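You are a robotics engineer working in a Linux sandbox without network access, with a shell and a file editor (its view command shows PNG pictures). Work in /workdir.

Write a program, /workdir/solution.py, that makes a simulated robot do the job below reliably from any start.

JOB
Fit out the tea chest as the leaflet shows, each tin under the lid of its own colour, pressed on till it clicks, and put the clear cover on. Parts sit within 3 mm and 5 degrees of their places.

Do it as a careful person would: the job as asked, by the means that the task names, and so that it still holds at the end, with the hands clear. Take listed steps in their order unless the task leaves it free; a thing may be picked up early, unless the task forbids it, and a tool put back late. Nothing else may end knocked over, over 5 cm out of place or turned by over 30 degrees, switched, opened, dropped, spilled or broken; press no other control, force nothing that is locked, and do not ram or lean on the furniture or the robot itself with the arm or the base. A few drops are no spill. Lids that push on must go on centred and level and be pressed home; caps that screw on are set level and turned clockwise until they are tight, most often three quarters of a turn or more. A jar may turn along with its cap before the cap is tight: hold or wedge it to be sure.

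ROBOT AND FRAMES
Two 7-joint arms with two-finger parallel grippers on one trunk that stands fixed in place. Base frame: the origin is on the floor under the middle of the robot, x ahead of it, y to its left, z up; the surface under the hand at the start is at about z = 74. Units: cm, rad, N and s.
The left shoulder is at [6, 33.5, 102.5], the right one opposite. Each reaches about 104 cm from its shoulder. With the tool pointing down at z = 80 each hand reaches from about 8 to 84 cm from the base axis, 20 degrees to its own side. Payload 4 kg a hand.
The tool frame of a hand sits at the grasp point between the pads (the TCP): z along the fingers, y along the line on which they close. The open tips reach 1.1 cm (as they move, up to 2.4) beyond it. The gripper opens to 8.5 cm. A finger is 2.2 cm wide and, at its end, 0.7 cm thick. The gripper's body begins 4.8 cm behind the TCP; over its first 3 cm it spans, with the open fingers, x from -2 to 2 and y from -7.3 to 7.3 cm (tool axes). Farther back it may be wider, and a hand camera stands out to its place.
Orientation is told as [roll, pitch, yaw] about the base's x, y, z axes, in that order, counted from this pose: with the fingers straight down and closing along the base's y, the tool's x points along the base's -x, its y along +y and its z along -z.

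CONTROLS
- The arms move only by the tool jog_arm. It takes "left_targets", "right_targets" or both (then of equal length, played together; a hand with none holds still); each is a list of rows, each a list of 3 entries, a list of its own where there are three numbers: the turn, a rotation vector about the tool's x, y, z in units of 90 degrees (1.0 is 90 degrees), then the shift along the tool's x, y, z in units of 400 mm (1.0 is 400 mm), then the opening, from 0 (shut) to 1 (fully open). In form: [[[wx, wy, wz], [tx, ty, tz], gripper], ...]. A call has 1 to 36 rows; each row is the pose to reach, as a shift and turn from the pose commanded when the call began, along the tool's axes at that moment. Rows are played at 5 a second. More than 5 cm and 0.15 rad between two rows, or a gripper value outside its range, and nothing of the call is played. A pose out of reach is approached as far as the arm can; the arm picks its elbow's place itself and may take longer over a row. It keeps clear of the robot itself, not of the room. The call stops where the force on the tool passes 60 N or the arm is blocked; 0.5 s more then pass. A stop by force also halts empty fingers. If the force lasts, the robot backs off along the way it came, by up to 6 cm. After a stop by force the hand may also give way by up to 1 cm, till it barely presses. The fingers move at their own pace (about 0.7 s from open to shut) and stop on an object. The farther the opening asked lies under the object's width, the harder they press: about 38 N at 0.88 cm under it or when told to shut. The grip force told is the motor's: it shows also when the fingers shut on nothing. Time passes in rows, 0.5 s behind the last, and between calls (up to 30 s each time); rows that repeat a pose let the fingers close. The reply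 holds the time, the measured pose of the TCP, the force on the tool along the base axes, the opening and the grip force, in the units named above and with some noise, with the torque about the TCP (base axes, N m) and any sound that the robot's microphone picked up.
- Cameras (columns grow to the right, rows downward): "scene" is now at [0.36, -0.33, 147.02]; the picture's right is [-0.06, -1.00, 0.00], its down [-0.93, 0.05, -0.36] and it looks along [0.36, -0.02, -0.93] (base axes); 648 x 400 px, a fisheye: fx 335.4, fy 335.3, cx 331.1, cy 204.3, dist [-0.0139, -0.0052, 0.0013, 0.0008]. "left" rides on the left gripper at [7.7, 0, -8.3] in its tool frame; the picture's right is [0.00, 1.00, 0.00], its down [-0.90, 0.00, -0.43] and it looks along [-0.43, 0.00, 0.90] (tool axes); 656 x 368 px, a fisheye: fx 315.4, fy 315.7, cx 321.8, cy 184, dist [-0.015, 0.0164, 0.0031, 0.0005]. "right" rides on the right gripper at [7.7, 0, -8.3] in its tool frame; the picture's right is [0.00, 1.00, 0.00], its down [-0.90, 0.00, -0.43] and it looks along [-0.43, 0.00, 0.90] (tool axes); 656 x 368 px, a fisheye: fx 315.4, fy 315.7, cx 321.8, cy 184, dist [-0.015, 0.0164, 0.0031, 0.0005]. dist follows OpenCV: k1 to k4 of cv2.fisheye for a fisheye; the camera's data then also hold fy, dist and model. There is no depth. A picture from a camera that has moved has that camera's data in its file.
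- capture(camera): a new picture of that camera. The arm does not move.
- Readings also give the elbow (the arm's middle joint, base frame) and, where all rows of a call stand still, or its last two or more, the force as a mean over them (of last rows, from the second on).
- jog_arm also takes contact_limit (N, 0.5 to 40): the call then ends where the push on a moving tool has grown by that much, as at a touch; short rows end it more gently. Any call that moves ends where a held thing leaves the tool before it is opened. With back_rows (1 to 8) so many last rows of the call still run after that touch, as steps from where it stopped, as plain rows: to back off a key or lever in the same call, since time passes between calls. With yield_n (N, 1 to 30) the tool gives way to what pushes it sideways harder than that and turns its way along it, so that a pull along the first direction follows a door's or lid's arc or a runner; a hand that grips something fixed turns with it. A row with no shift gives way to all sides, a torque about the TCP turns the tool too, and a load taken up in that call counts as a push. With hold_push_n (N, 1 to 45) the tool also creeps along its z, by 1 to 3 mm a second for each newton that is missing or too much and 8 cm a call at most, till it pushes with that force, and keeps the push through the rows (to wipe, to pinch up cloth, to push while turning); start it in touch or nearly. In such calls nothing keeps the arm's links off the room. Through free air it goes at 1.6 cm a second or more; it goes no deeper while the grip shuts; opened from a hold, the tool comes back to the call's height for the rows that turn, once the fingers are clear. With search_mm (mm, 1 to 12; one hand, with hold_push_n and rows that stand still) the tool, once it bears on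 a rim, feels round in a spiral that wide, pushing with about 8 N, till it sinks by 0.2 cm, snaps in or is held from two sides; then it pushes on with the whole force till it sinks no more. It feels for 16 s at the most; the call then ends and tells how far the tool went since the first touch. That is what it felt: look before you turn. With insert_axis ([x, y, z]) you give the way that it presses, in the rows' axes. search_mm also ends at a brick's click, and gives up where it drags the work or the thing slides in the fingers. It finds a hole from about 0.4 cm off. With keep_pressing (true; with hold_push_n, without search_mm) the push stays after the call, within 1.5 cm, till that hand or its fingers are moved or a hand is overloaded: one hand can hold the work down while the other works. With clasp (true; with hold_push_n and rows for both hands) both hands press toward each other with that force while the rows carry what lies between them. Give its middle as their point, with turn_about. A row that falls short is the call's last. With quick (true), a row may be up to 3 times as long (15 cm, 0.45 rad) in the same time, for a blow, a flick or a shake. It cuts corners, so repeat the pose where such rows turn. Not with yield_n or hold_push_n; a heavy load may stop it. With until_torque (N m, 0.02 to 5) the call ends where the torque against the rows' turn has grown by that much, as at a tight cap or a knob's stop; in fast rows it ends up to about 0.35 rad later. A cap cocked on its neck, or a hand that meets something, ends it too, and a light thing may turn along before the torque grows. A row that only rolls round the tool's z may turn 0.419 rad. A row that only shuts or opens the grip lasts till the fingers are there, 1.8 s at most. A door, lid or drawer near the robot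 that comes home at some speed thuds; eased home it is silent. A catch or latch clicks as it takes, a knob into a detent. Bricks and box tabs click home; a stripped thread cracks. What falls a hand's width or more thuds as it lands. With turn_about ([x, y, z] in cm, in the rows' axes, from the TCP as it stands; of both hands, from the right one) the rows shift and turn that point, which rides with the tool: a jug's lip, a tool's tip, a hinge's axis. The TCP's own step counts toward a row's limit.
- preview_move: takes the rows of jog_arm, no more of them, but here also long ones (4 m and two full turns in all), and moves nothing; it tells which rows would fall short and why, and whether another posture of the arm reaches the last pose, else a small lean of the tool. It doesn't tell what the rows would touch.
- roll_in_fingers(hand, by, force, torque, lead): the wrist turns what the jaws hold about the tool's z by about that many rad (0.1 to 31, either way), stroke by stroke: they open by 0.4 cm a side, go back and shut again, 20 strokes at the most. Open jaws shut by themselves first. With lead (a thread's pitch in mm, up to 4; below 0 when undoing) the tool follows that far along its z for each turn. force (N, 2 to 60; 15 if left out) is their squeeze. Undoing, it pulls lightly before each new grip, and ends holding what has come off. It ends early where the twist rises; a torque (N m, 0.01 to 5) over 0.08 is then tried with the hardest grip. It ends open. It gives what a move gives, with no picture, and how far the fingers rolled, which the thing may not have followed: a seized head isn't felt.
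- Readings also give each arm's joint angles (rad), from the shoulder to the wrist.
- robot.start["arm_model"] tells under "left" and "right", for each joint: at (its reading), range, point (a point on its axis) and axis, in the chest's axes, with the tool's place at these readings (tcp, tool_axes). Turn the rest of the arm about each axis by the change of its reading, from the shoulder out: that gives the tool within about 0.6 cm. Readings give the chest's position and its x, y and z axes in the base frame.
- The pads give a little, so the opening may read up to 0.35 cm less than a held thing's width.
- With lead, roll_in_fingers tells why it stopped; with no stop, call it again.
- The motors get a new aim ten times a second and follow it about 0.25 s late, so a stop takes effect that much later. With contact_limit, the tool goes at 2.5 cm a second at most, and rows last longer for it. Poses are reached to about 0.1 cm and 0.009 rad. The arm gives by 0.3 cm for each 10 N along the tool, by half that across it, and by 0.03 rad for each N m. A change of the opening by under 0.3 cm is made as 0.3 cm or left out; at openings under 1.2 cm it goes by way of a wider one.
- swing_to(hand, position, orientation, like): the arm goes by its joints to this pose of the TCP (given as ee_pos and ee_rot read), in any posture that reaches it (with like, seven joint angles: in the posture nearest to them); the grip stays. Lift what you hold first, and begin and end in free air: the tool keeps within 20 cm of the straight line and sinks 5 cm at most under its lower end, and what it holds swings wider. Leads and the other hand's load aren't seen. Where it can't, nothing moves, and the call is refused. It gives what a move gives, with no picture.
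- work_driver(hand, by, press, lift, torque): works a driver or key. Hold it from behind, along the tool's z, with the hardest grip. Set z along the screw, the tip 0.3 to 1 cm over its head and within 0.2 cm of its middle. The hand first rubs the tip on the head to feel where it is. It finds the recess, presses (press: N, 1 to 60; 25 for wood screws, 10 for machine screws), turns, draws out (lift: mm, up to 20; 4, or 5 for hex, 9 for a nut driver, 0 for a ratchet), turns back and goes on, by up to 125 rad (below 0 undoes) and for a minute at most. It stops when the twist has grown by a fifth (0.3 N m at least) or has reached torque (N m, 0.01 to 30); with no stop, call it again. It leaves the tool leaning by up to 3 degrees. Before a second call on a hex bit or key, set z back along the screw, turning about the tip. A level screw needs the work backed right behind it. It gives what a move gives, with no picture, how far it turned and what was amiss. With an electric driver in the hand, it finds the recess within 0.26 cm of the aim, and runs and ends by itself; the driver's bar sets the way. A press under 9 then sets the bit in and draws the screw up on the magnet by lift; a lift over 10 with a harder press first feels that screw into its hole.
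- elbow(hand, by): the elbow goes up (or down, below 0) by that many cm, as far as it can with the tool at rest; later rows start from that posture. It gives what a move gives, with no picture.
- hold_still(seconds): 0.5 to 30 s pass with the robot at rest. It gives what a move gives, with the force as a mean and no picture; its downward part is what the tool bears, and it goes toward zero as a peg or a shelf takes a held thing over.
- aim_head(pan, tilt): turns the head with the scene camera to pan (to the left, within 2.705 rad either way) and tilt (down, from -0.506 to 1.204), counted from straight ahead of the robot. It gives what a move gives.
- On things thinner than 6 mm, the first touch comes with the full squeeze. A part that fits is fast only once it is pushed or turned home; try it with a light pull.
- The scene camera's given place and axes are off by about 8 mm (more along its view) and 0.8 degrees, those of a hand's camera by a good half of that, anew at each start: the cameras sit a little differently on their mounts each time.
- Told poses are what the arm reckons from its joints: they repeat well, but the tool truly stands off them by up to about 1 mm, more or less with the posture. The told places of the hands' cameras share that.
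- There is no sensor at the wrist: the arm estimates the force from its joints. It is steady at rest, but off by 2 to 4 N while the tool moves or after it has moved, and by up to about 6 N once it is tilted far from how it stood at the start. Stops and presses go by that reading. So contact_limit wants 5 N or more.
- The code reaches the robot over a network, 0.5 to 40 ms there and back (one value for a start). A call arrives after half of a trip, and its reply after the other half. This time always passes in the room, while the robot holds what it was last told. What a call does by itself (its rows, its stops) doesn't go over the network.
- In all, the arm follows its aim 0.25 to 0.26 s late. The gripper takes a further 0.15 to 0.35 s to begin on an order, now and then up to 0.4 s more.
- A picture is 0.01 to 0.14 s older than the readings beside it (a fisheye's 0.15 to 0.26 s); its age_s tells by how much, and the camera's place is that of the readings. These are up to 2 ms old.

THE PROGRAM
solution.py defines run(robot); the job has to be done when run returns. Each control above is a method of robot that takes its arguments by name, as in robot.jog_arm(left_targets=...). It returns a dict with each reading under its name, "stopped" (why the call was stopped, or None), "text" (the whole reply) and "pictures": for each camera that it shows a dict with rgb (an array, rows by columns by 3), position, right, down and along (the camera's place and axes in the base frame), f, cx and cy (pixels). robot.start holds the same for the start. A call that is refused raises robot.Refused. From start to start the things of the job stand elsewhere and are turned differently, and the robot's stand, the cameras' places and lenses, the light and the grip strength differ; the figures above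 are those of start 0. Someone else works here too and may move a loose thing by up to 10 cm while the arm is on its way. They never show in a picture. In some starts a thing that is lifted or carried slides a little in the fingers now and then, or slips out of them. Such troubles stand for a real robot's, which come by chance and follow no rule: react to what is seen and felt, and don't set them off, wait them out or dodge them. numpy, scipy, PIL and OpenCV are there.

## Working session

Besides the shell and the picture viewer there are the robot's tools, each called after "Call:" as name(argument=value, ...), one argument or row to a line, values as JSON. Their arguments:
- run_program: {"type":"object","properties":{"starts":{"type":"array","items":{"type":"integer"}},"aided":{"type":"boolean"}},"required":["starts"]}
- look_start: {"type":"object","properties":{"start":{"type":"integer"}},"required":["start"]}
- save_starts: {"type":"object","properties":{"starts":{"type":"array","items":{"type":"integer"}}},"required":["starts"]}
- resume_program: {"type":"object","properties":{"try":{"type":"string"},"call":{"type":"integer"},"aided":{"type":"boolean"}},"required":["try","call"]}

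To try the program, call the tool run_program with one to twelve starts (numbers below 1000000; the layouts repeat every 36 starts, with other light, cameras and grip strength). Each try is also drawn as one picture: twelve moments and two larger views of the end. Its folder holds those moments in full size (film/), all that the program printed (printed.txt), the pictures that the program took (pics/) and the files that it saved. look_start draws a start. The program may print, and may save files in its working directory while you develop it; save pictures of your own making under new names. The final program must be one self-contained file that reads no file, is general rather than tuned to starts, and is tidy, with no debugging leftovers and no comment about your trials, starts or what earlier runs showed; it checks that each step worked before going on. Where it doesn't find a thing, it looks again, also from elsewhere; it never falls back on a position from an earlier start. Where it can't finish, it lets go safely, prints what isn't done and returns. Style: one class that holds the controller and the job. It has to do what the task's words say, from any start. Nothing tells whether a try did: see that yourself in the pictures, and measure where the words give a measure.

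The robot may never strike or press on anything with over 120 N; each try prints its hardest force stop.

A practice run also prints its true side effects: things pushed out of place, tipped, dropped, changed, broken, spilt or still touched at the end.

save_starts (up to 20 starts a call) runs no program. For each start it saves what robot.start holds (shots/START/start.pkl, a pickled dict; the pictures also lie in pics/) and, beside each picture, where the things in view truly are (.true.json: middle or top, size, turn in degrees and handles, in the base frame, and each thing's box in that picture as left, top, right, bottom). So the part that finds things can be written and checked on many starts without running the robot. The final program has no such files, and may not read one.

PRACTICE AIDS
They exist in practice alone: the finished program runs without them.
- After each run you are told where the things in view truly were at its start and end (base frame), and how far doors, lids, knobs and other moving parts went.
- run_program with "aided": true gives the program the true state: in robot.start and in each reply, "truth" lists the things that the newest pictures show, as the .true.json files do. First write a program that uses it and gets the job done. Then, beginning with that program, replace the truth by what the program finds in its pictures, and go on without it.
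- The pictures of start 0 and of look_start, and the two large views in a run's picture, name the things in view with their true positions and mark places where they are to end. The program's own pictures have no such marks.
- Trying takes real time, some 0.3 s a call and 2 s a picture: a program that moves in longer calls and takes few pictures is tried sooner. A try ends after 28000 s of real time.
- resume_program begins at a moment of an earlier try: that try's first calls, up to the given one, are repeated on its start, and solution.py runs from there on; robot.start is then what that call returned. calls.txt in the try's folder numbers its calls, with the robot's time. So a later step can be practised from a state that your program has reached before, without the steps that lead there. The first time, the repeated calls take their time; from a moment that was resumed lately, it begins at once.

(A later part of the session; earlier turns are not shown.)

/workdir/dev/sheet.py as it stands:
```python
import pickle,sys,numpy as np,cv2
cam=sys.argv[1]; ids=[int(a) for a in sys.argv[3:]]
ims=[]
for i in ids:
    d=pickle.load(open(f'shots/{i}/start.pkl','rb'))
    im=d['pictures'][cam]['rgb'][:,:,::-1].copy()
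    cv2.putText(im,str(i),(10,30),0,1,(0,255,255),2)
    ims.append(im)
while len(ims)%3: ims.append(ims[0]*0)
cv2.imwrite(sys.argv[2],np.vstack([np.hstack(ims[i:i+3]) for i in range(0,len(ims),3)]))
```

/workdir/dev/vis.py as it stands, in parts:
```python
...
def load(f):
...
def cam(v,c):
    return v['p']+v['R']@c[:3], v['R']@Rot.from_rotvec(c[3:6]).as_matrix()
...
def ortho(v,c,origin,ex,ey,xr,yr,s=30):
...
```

```bash
cd /workdir; ls runs; sed -i "s/^x0=np.r_\[50.7,1.6,74,np.radians(-79),/T0=[t for t in V[0]['truth'] if t['name']=='tea chest'][0]\nx0=np.r_[T0['centre'][0],T0['centre'][1],74,np.radians(T0['yaw']),/; s/^D0=.*/D0=np.array([13.65,8.05,3.0,12.9,7.4,4.2,11.95,6.3,0.75])/" dev/ba.py; for r in runs/005_start0 runs/006_start1; do for m in cam tool; do echo == $m; python3 dev/ba.py $r $m 2>/dev/null | grep -v ring;  done; echo == nolens; python3 dev/ba.py $r cam nolens 2>/dev/null ; done
```

```text
002_start1
003_start0
004_start0
005_start0
005_start1
== cam
pose [50.581  1.551 73.999] -78.62633720357137
dims [13.652  8.049  2.693 12.757  7.138  4.196 11.816  6.223  0.754]
{'left': array([-0.652,  0.343,  0.599,  0.001, -0.002, -0.005, -0.003,  0.134, -0.204,  0.002]), 'right': array([-0.111, -0.048,  0.621, -0.011,  0.007, -0.006, -0.005,  0.793,  2.229,  0.004])}
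mad 0.52918531254858
[0.527 0.32  0.248 0.068 0.07 ] [0.186 0.03  0.024 0.036 0.228]
== tool
pose [50.684  1.557 74.001] -78.87119964396406
dims [13.651  8.049  2.747 12.776  7.126  4.201 11.835  6.233  0.752]
{'left': array([-0.572,  0.368,  0.597,  0.002, -0.007, -0.001, -0.002, -0.744,  0.218, -0.002]), 'right': array([ 0.003, -0.207,  0.479, -0.006, -0.005, -0.002, -0.001, -1.588, -0.977,  0.001])}
mad 0.29156546750527024
[0.2   0.194 0.15  0.051 0.039] [ 0.005  0.003  0.052 -0.012  0.193]
== nolens
pose [50.585  1.552 73.999] -78.62888304862585
dims [13.651  8.048  2.684 12.744  7.138  4.196 11.807  6.221  0.75 ]
{'left': array([-0.665,  0.329,  0.535,  0.   , -0.002, -0.005, -0.   , -0.   ,  0.   ,  0.   ]), 'right': array([-0.122, -0.109,  0.543, -0.006,  0.005, -0.006, -0.   , -0.   ,  0.   ,  0.   ])}
mad 0.5445367044937837
ring 0 sil 1 265 0.12 0.74
ring 1 sil 0 145 0.23 0.57
ring 1 sil 1 1039 -0.02 0.52
ring 2 sil 0 40 -1.07 1.58
ring 3 sil 0 143 0.05 0.35
ring 3 sil 1 824 0.05 0.53
ring 4 sil 0 1580 0.01 0.48
ring 5 sil 0 1712 0.03 0.59
[0.52  0.331 0.229 0.067 0.055] [ 0.173  0.027 -0.019  0.026  0.225]
== cam
== tool
== nolens
```

```bash
cd /workdir; for r in runs/005_start0 runs/005_start1; do echo == nolens; python3 dev/ba.py $r tool nolens 2>/dev/null ; done; python3 dev/ba.py runs/005_start1 tool 2>/dev/null | grep -v ring
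python3 - <<'E'
import cv2,numpy as np,pickle,glob,os
d='/workdir/runs/005_start0/'
L=[]
for f in glob.glob(d+'*.pkl'):
    x=pickle.load(open(f,'rb')); t=[t for t in x['truth'] if 'scoop' in t['name']]
    L.append((x['read']['time_s'],os.path.basename(f),x['read'][x['hand']+'_ee_pos'],t[0]['centre'] if t else None))
L.sort(); prev=None
for a,b in zip(L,L[1:]):
    if b[3] and b[3]!=prev: print(a,b); prev=b[3]
f=lambda n: pickle.load(open(d+n+'.pkl','rb'))['pic']['rgb'][:,:,::-1]
r=lambda n,s=1: cv2.resize((255*(f(n)[::-1,::-1]/255.)**0.75).astype(np.uint8),None,fx=s,fy=s,interpolation=cv2.INTER_CUBIC)
N=['scoop_0','scoop_1','scoop_2','rack_1','rack_2','rack_3','rack_4','tin_1','tin_2','cover_1','cover_3','lid_0']
cv2.imwrite('dev/a.png',np.vstack([np.hstack([r(n) for n in N[i:i+3]]) for i in range(0,12,3)]))
E
```

```text
== nolens
pose [50.684  1.558 74.001] -78.85035759365432
dims [13.65   8.049  2.745 12.77   7.126  4.201 11.833  6.235  0.749]
{'left': array([-0.572,  0.366,  0.531,  0.002, -0.005, -0.001, -0.   , -0.   ,  0.   , -0.   ]), 'right': array([ 0.01 , -0.2  ,  0.47 , -0.009, -0.   , -0.002,  0.   , -0.   , -0.   ,  0.   ])}
mad 0.29573554431030463
ring 0 sil 1 267 0.18 0.37
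ring 1 sil 0 160 0.07 0.28
ring 1 sil 1 1059 -0.04 0.28
ring 3 sil 0 160 0.16 0.25
ring 3 sil 1 823 -0.02 0.26
ring 4 sil 0 1580 0.01 0.25
ring 5 sil 0 1719 0.0 0.37
[0.208 0.203 0.155 0.051 0.037] [ 0.007 -0.002  0.045 -0.013  0.193]
== nolens
pose [45.392 -6.922 74.   ] 16.107620921106463
dims [13.649  8.053  2.719 12.731  7.129  4.199 11.837  6.238  0.734]
{'left': array([ 0.156, -0.027, -0.081, -0.002, -0.007,  0.008,  0.   , -0.   , -0.   , -0.   ]), 'right': array([ 0.07 ,  0.465, -0.506, -0.001, -0.003,  0.011, -0.   , -0.   , -0.   ,  0.   ])}
mad 0.39290713019237244
ring 0 sil 1 72 0.11 0.21
ring 1 sil 0 4 0.31 0.45
ring 1 sil 1 1244 -0.02 0.37
ring 3 sil 0 34 0.45 0.67
ring 3 sil 1 792 -0.02 0.35
ring 4 sil 0 1491 -0.01 0.38
ring 5 sil 0 1634 0.02 0.45
[0.422 0.324 0.226 0.048 0.034] [ 0.119  0.064  0.112 -0.015  0.152]
pose [45.392 -6.922 74.   ] 16.07406681231896
dims [13.648  8.053  2.721 12.734  7.13   4.198 11.838  6.238  0.735]
{'left': array([ 0.138, -0.041, -0.099,  0.001, -0.014,  0.009,  0.   , -2.542, -0.944,  0.001]), 'right': array([ 0.073,  0.458, -0.506,  0.001, -0.003,  0.011, -0.   , -0.069, -0.713,  0.   ])}
mad 0.38340600530992025
[0.418 0.326 0.225 0.049 0.035] [ 0.119  0.062  0.116 -0.014  0.152]
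(2.5, 'chest_right_00.pkl', [46.36, 1.59, 94.06], [69.8, 6.8, 75.1]) (4.9, 'chest_right_01.pkl', [49.51, 2.85, 88.69], [69.8, 6.8, 75.1])
(107.6, 'chest_left_11.pkl', [43.07, 1.56, 88.44], [69.8, 6.8, 75.1]) (111.2, 'scoop_0.pkl', [70.16, 6.79, 82.13], [74.2, 10.8, 75.1])
```

View /workdir/dev/a.png

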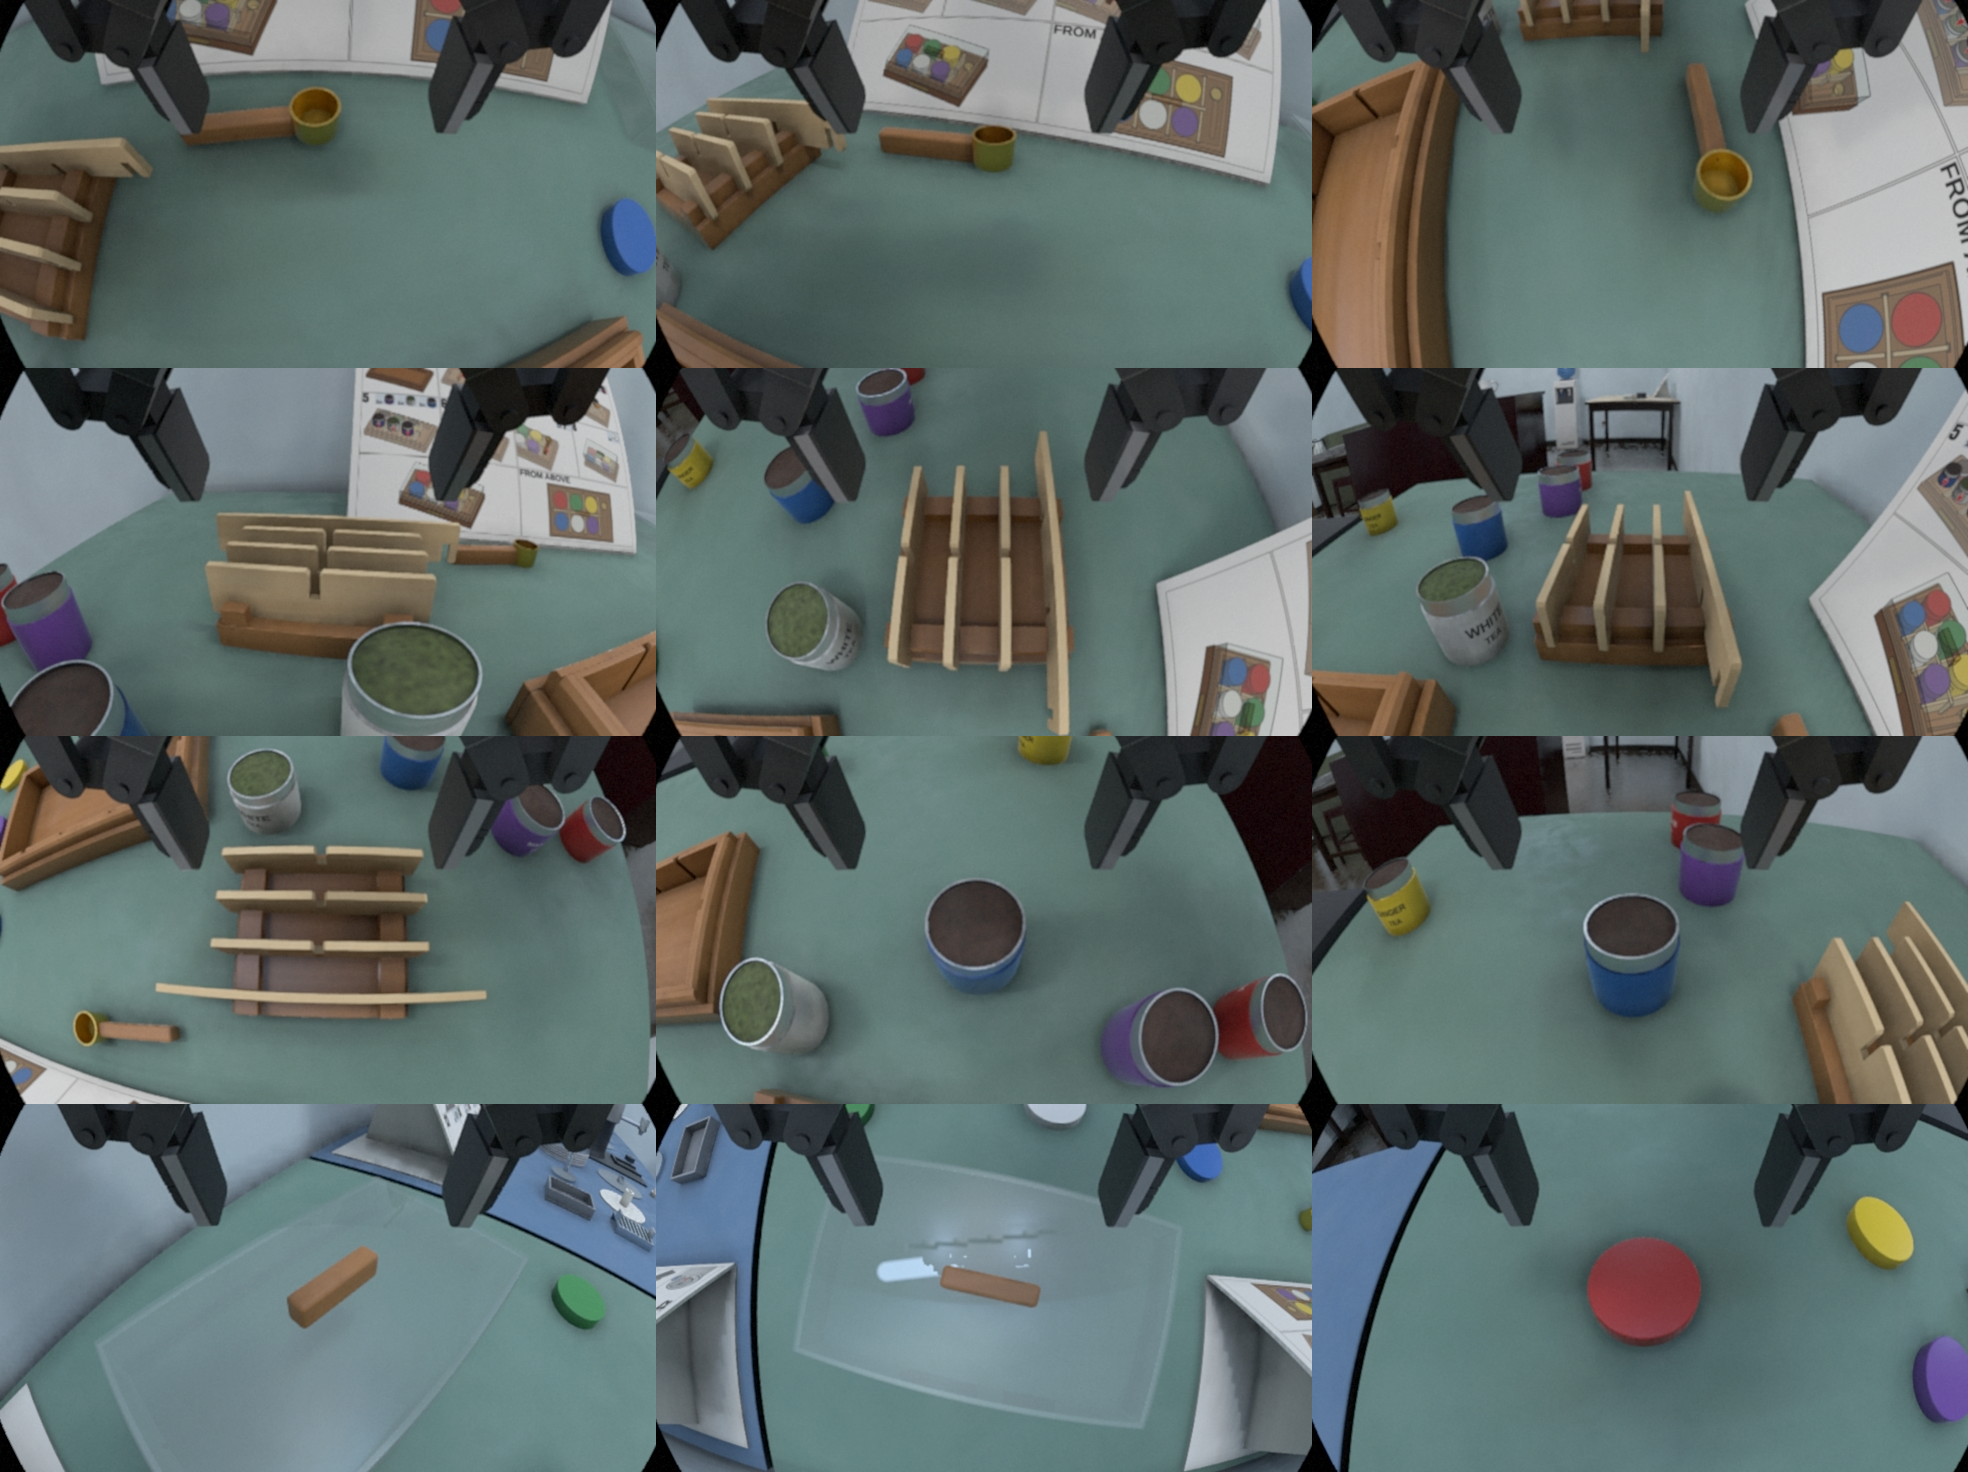

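```bash
cd /workdir
python3 - <<'E'
s=open('dev/vis.py').read()
s=s.replace("        v['w']=","        v['p']=v['tp']+v['tR']@[7.7,0,-8.22]; v['R']=v['tR']@Rot.from_euler('zyx',[np.pi/2,-0.445,0]).as_matrix()\n        v['w']=")
s+='''
C0={'left':np.r_[-0.572,0.366,0.531,0.002,-0.005,-0.001,0,0,0,0],'right':np.r_[0.01,-0.2,0.47,-0.009,-0.,-0.002,0,0,0,0]}
def rays(v,c,uv):
    uv=np.array(uv,float); p,R=cam(v,c); a=(uv[...,0]-v['pic']['cx'])/v['pic']['f']; b=(uv[...,1]-v['pic']['cy'])/v['pic']['fy']
    d=np.hypot(a,b)+1e-9; t=d.copy(); k=v['pic']['dist']
    for _ in range(6): t2=t*t; t=d/(1+t2*(k[0]+t2*(k[1]+t2*(k[2]+t2*k[3]))))
    return p,np.stack([np.sin(t)*a/d,np.sin(t)*b/d,np.cos(t)],-1)@R.T
'''
open('dev/vis.py','w').write(s)
E
cat > dev/t2.py <<'E'
import sys; sys.path.insert(0,'dev')
from vis import *
d='runs/005_start0/'
def o(n,org,ex,ey,xr,yr,s):
    v=load(d+n+'.pkl'); return ortho(v,C0[v['hand']],org,ex,ey,xr,yr,s)
t=np.radians(float(sys.argv[2])); x0=float(sys.argv[1])
up=[np.sin(t),0,np.cos(t)]
a=o('leaf_a',[x0,0,74],[0,-1,0],up,(0,18),(-1,10),50); b=o('leaf_b',[x0,0,74],[0,-1,0],up,(0,18),(-1,10),50)
cv2.imwrite('dev/a.png',np.hstack([a,b]))
E
python3 dev/t2.py 79.5 40
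```

```text
(no output)
```

View /workdir/dev/a.png

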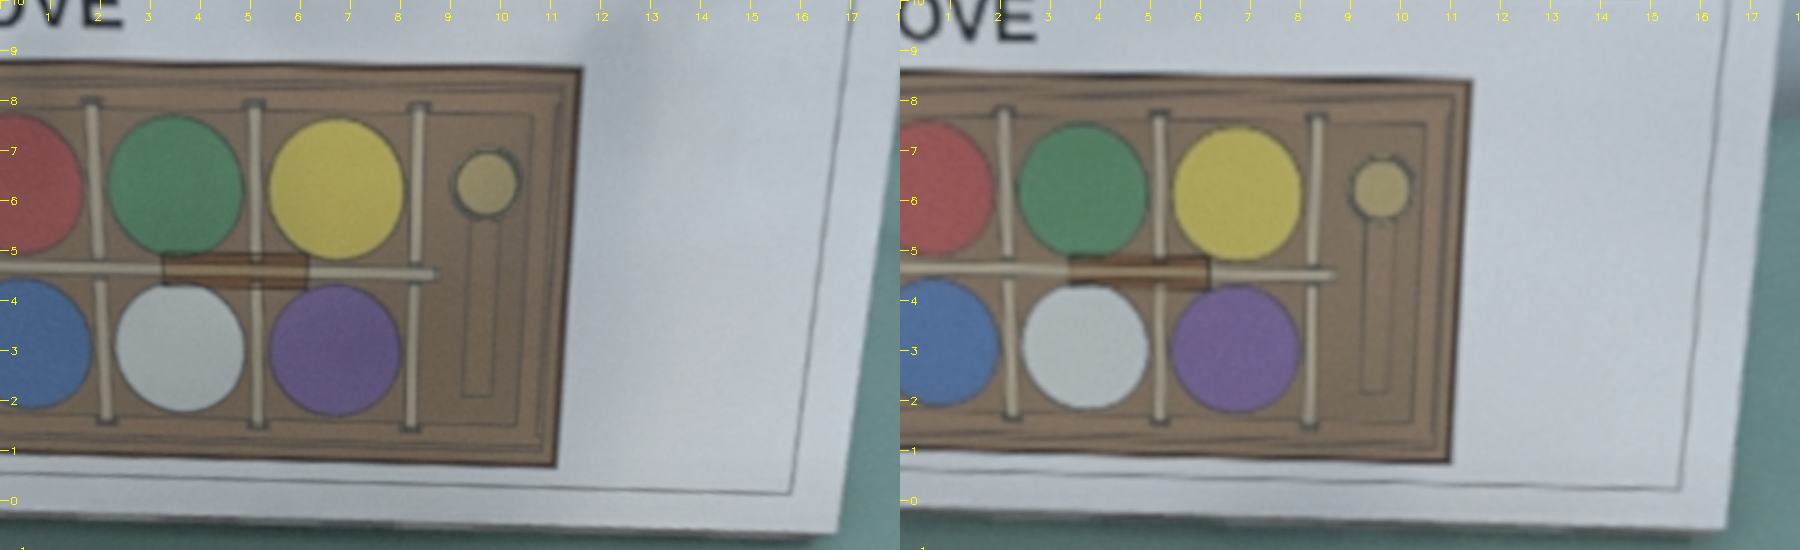

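```bash
cd /workdir; cat > dev/t2.py <<'E'
import sys; sys.path.insert(0,'dev')
from vis import *
d='runs/005_start0/'
out=[]
for n in ('leaf_a','leaf_b'):
    v=load(d+n+'.pkl'); t=np.radians(45)
    im=ortho(v,C0['right'],[79.5,0,74],[0,-1,0],[np.sin(t),0,np.cos(t)],(-5,15),(-1,11),60)
    g=cv2.GaussianBlur(im,(0,0),1.5).astype(float)
    m=(g.mean(2)<150).astype(np.uint8); m=cv2.morphologyEx(m,cv2.MORPH_OPEN,np.ones((15,15)))
    cs=cv2.findContours(m,cv2.RETR_EXTERNAL,cv2.CHAIN_APPROX_NONE)[0]; c=max(cs,key=cv2.contourArea)
    q=cv2.approxPolyDP(cv2.convexHull(c),25,True)[:,0].astype(float); c=c[:,0].astype(float)
    print(q)
    L=[]
    for i in range(4):
        a,b=q[i],q[(i+1)%4]; e=(b-a)/np.linalg.norm(b-a); s=(c-a)@e/np.linalg.norm(b-a); k=(abs((c-a)@[-e[1],e[0]])<12)&(s>.1)&(s<.9)
        l=cv2.fitLine(c[k].astype(np.float32),cv2.DIST_HUBER,0,.01,.01).ravel(); L.append(np.cross([l[2],l[3],1],[l[2]+l[0],l[3]+l[1],1]))
    q=np.array([np.cross(L[i-1],L[i]) for i in range(4)]); q=q[:,:2]/q[:,2:]
    sg=np.sign(q-q.mean(0)); S=50
    H=cv2.getPerspectiveTransform(q.astype(np.float32),((sg*[13.68,8.08]+[15,9])*S).astype(np.float32))
    w=cv2.warpPerspective(im,H,(30*S,18*S)); out.append(w)
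    G=w.mean(2)
    from scipy.signal import find_peaks
    def prof(p,o,sgn=1): 
        k=find_peaks(-sgn*gaussian_filter1d(p,1.5),prominence=3)[0]; return np.round(k/S-o,2)
    print('x dark lines at y=-3',prof(G[(9+2)*S:(9+4)*S].mean(0),15)[-9:])
    print('y dark lines at x=9.8',-prof(G[:,int(24.5*S):int(25.1*S)].mean(1),9))
    print('x dark at bowl',prof(G[int(5.4*S):int(5.7*S)].mean(0),15)[-7:])
    print('x dark at y=0',prof(G[int(8.9*S):int(9.1*S)].mean(0),15))
    print('x dark y=3.25',prof(G[int(5.6*S):int(5.9*S)].mean(0),15))
    print('y dark x=-2.3',-prof(G[:,int(12.5*S):int(12.9*S)].mean(1),9))
w=out[1]
for x in range(-14,15): cv2.line(w,((x+15)*S,0),((x+15)*S,15),(0,0,255)); cv2.putText(w,str(x),((x+15)*S-8,30),0,.5,(0,0,255))
for y in range(-8,9): cv2.line(w,(0,(9-y)*S),(15,(9-y)*S),(0,0,255)); cv2.putText(w,str(y),(18,(9-y)*S+5),0,.5,(0,0,255))
cv2.imwrite('dev/a.png',w)
E
python3 dev/t2.py
```

```text
[[ 132.  104.]
 [1014.  114.]
 [ 970.  622.]
 [ 207.  604.]]
x dark lines at y=-3 [ 0.48  1.44  6.84  7.68  9.48 10.72 11.8  12.78 13.44]
y dark lines at x=9.8 [ 7.92  7.34  7.08  6.24  4.8   2.34 -4.98 -6.14 -7.28 -7.82 -8.82]
x dark at bowl [ 1.94  6.96  7.66  8.84 11.4  12.64 13.44]
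x dark at y=0 [-13.42 -12.76 -12.14  -9.18  -2.92   2.96   8.8    9.52  10.7   11.76
  12.86  13.44  14.28]
x dark y=3.25 [-13.44 -12.76 -11.58  -7.78  -6.12  -5.08  -1.18   0.4    1.26   1.9
   6.96   7.68   8.86  11.32  11.76  12.64  13.44]
y dark x=-2.3 [ 7.84  7.22  6.    0.52 -0.34 -5.42 -6.12 -7.24 -7.82 -8.84]
[[169. 123.]
 [995. 137.]
 [963. 616.]
 [217. 598.]]
x dark lines at y=-3 [ 0.56  1.3   7.06  7.78  9.58 10.8  11.84 12.8  13.46]
y dark lines at x=9.8 [ 7.88  7.22  6.18  4.8   2.38 -4.94 -6.24 -7.14 -7.82 -8.86]
x dark at bowl [ 6.96  8.92 10.52 11.4  11.82 12.82 13.48]
x dark at y=0 [-13.42 -12.76 -12.14 -11.36  -7.62  -2.8   -0.86   2.98   3.88   9.56
  10.18  10.8   11.84  12.82  13.48]
x dark y=3.25 [-13.46 -12.86 -11.56  -6.1   -5.1   -1.3    0.42   1.36   6.96   8.92
  10.64  11.36  11.82  12.84  13.48]
y dark x=-2.3 [ 7.86  7.1   5.96  4.84  0.58 -0.44 -2.28 -6.08 -7.22 -7.8  -8.9 ]
```

View /workdir/dev/a.png

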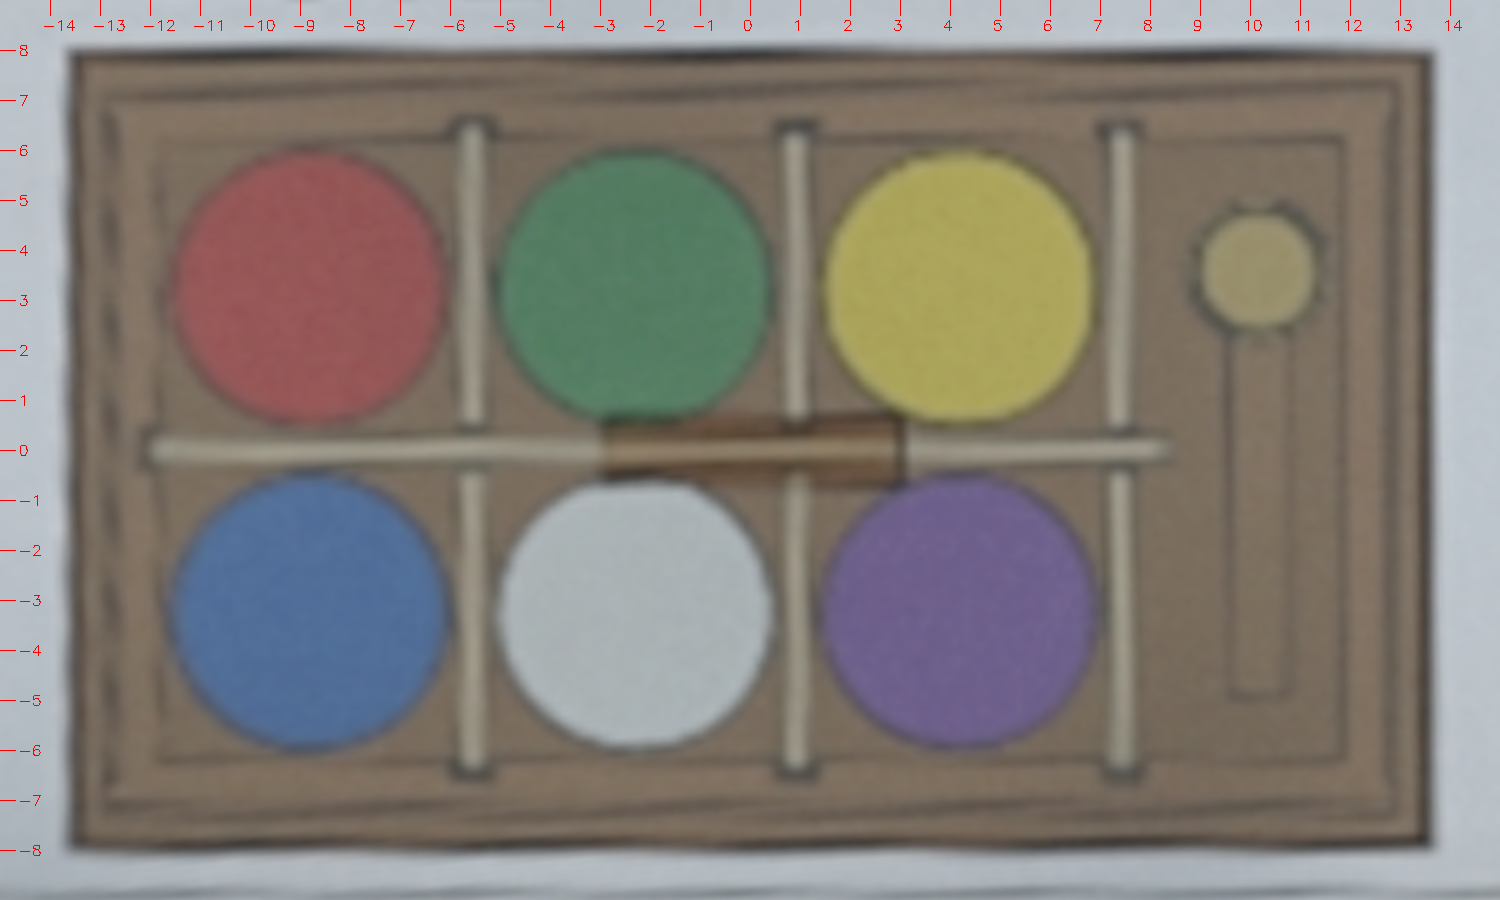

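```bash
cd /workdir
cat > dev/t3.py <<'E'
import sys; sys.path.insert(0,'dev')
from vis import *
d='runs/005_start0/'
def o(n,org,ex,ey,xr,yr,s):
    v=load(d+n+'.pkl'); return ortho(v,C0[v['hand']],org,ex,ey,xr,yr,s)
def ax(a): a=np.radians(a); return np.array([np.cos(a),np.sin(a),0]),np.array([-np.sin(a),np.cos(a),0])
Z=np.array([0,0,1.])
ex,ey=ax(-176); S=np.array([74.2,10.8,74])
r1=[o('scoop_1',S+ex*0.6,ey,Z,(-6,6),(-1,5),50),o('scoop_0',S+Z*1.2,ey,-ex,(-6,6),(-3,3),50),o('scoop_2',S+Z*2.2,ey,-ex,(-6,6),(-3,3),50)]
ex,ey=ax(78); S=np.array([79.7,-35.8,74])
r2=[o('cover_0',S+ey*0.7,-ex,Z,(-6,6),(2,8),50),o('cover_3',S+Z*6,-ex,-ey,(-6,6),(-3,3),50),o('cover_1',S+Z*6,-ex,-ey,(-6,6),(-3,3),50)]
S=np.array([50.2,34.6,74])
r3=[o('tin_2',S+[0,-2.55,0],[1,0,0],Z,(-6,6),(0,6),50),o('tin_1',S+Z*5.2,[0,-1,0],[1,0,0],(-6,6),(-3,3),50),o('lid_0',[45.9,-39.9,75.3],[0,-1,0],[1,0,0],(-6,6),(-3,3),50)]
ex,ey=ax(-91); S=np.array([61.6,26.9,74])
r4=[o('rack_1',S-ey*.25,ex,Z,(-9,9),(0,6),50),o('rack_4',S+Z*5.2+ey*7.5,ex,ey,(-9,9),(-3,3),50)]
cv2.imwrite('dev/a.png',np.vstack([np.hstack(r) for r in (r1,r2,r3,r4)]))
E
python3 dev/t3.py
```

```text
(no output)
```

View /workdir/dev/a.png

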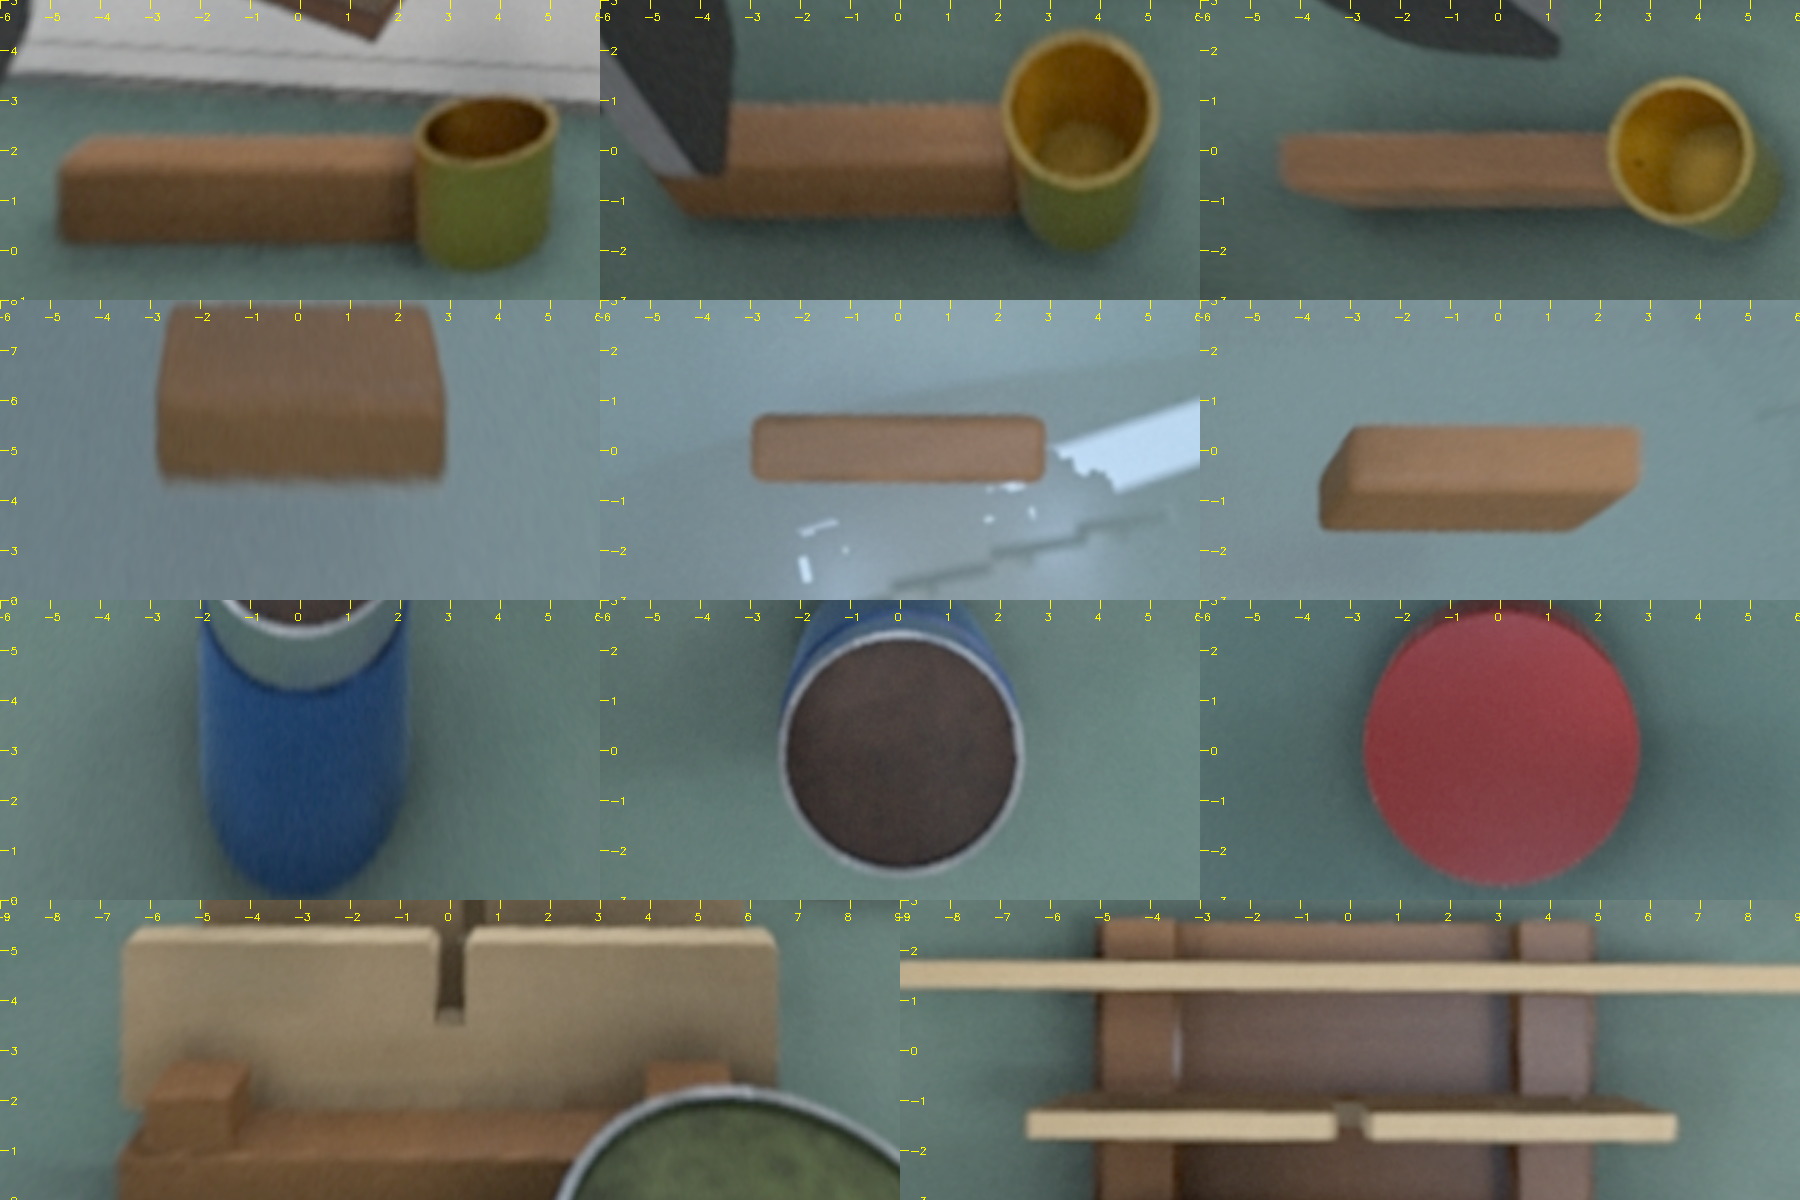

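```bash
cd /workdir
cat > dev/t3.py <<'E'
import sys; sys.path.insert(0,'dev')
from vis import *
d='runs/004_start0/'
def o(n,x,xr,yr,s):
    v=load(d+n+'.pkl'); R=v['tR']; im=ortho(v,C0[v['hand']],v['tp']+R[:,0]*x,R[:,1],-R[:,2],xr,yr,s); return (255*(im/255.)**0.7).astype(np.uint8)
r=[o(n,1.1,(-8,8),(-3.5,4),55) for n in ('fing_1','fing_0.62','fing_0.2','fing_0.0')]
cv2.imwrite('dev/a.png',np.vstack([np.hstack(r[:2]),np.hstack(r[2:])]))
E
python3 dev/t3.py
cat > dev/t4.py <<'E'
import sys,json; sys.path.insert(0,'dev')
from vis import *
np.set_printoptions(precision=2,suppress=True,linewidth=170)
from collections import defaultdict
S=defaultdict(list)
for i in range(12):
    d=pickle.load(open(f'shots/{i}/start.pkl','rb'))
    row=[]
    for c,p in d['pictures'].items():
        im=p['rgb'].astype(float); R,G,B=im[...,0],im[...,1],im[...,2]
        m=(G>R*1.12)&(G>B*0.98)&(G<R*2)&(G>40)
        t=np.median(im[m],0); row.append(f"{c} {t} {m.mean():.2f}")
    print(i,' | '.join(row))
E
python3 dev/t4.py; python3 dev/sheet.py left dev/b.png 0 2 5 6 7 9
```

```text
0 scene [68. 96. 92.] 0.26 | right [ 80. 113. 112.] 0.53 | left [ 77. 103.  98.] 0.51
1 scene [64. 90. 87.] 0.23 | right [ 86. 122. 118.] 0.52 | left [ 74. 104.  99.] 0.54
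2 scene [57. 81. 79.] 0.23 | right [ 74. 104. 102.] 0.55 | left [ 73. 101. 100.] 0.50
3 scene [65. 91. 86.] 0.26 | right [70. 97. 93.] 0.54 | left [59. 87. 84.] 0.49
4 scene [ 71. 100.  96.] 0.23 | right [71. 97. 94.] 0.61 | left [ 78. 103.  96.] 0.57
5 scene [ 71. 101.  96.] 0.25 | right [ 75. 109. 104.] 0.55 | left [63. 89. 85.] 0.55
6 scene [ 86. 115. 102.] 0.28 | right [ 90. 123. 115.] 0.52 | left [ 97. 140. 130.] 0.58
7 scene [ 94. 124. 118.] 0.26 | right [ 87. 118. 114.] 0.51 | left [ 78. 103.  98.] 0.50
8 scene [54. 78. 73.] 0.26 | right [67. 95. 91.] 0.59 | left [ 71. 100.  93.] 0.52
9 scene [ 71. 101. 102.] 0.02 | right [ 81. 115. 115.] 0.55 | left [ 72. 102. 102.] 0.49
10 scene [63. 88. 83.] 0.23 | right [59. 79. 73.] 0.58 | left [ 83. 105.  95.] 0.55
11 scene [ 80. 110. 107.] 0.24 | right [ 72. 102.  98.] 0.53 | left [65. 92. 87.] 0.54
```

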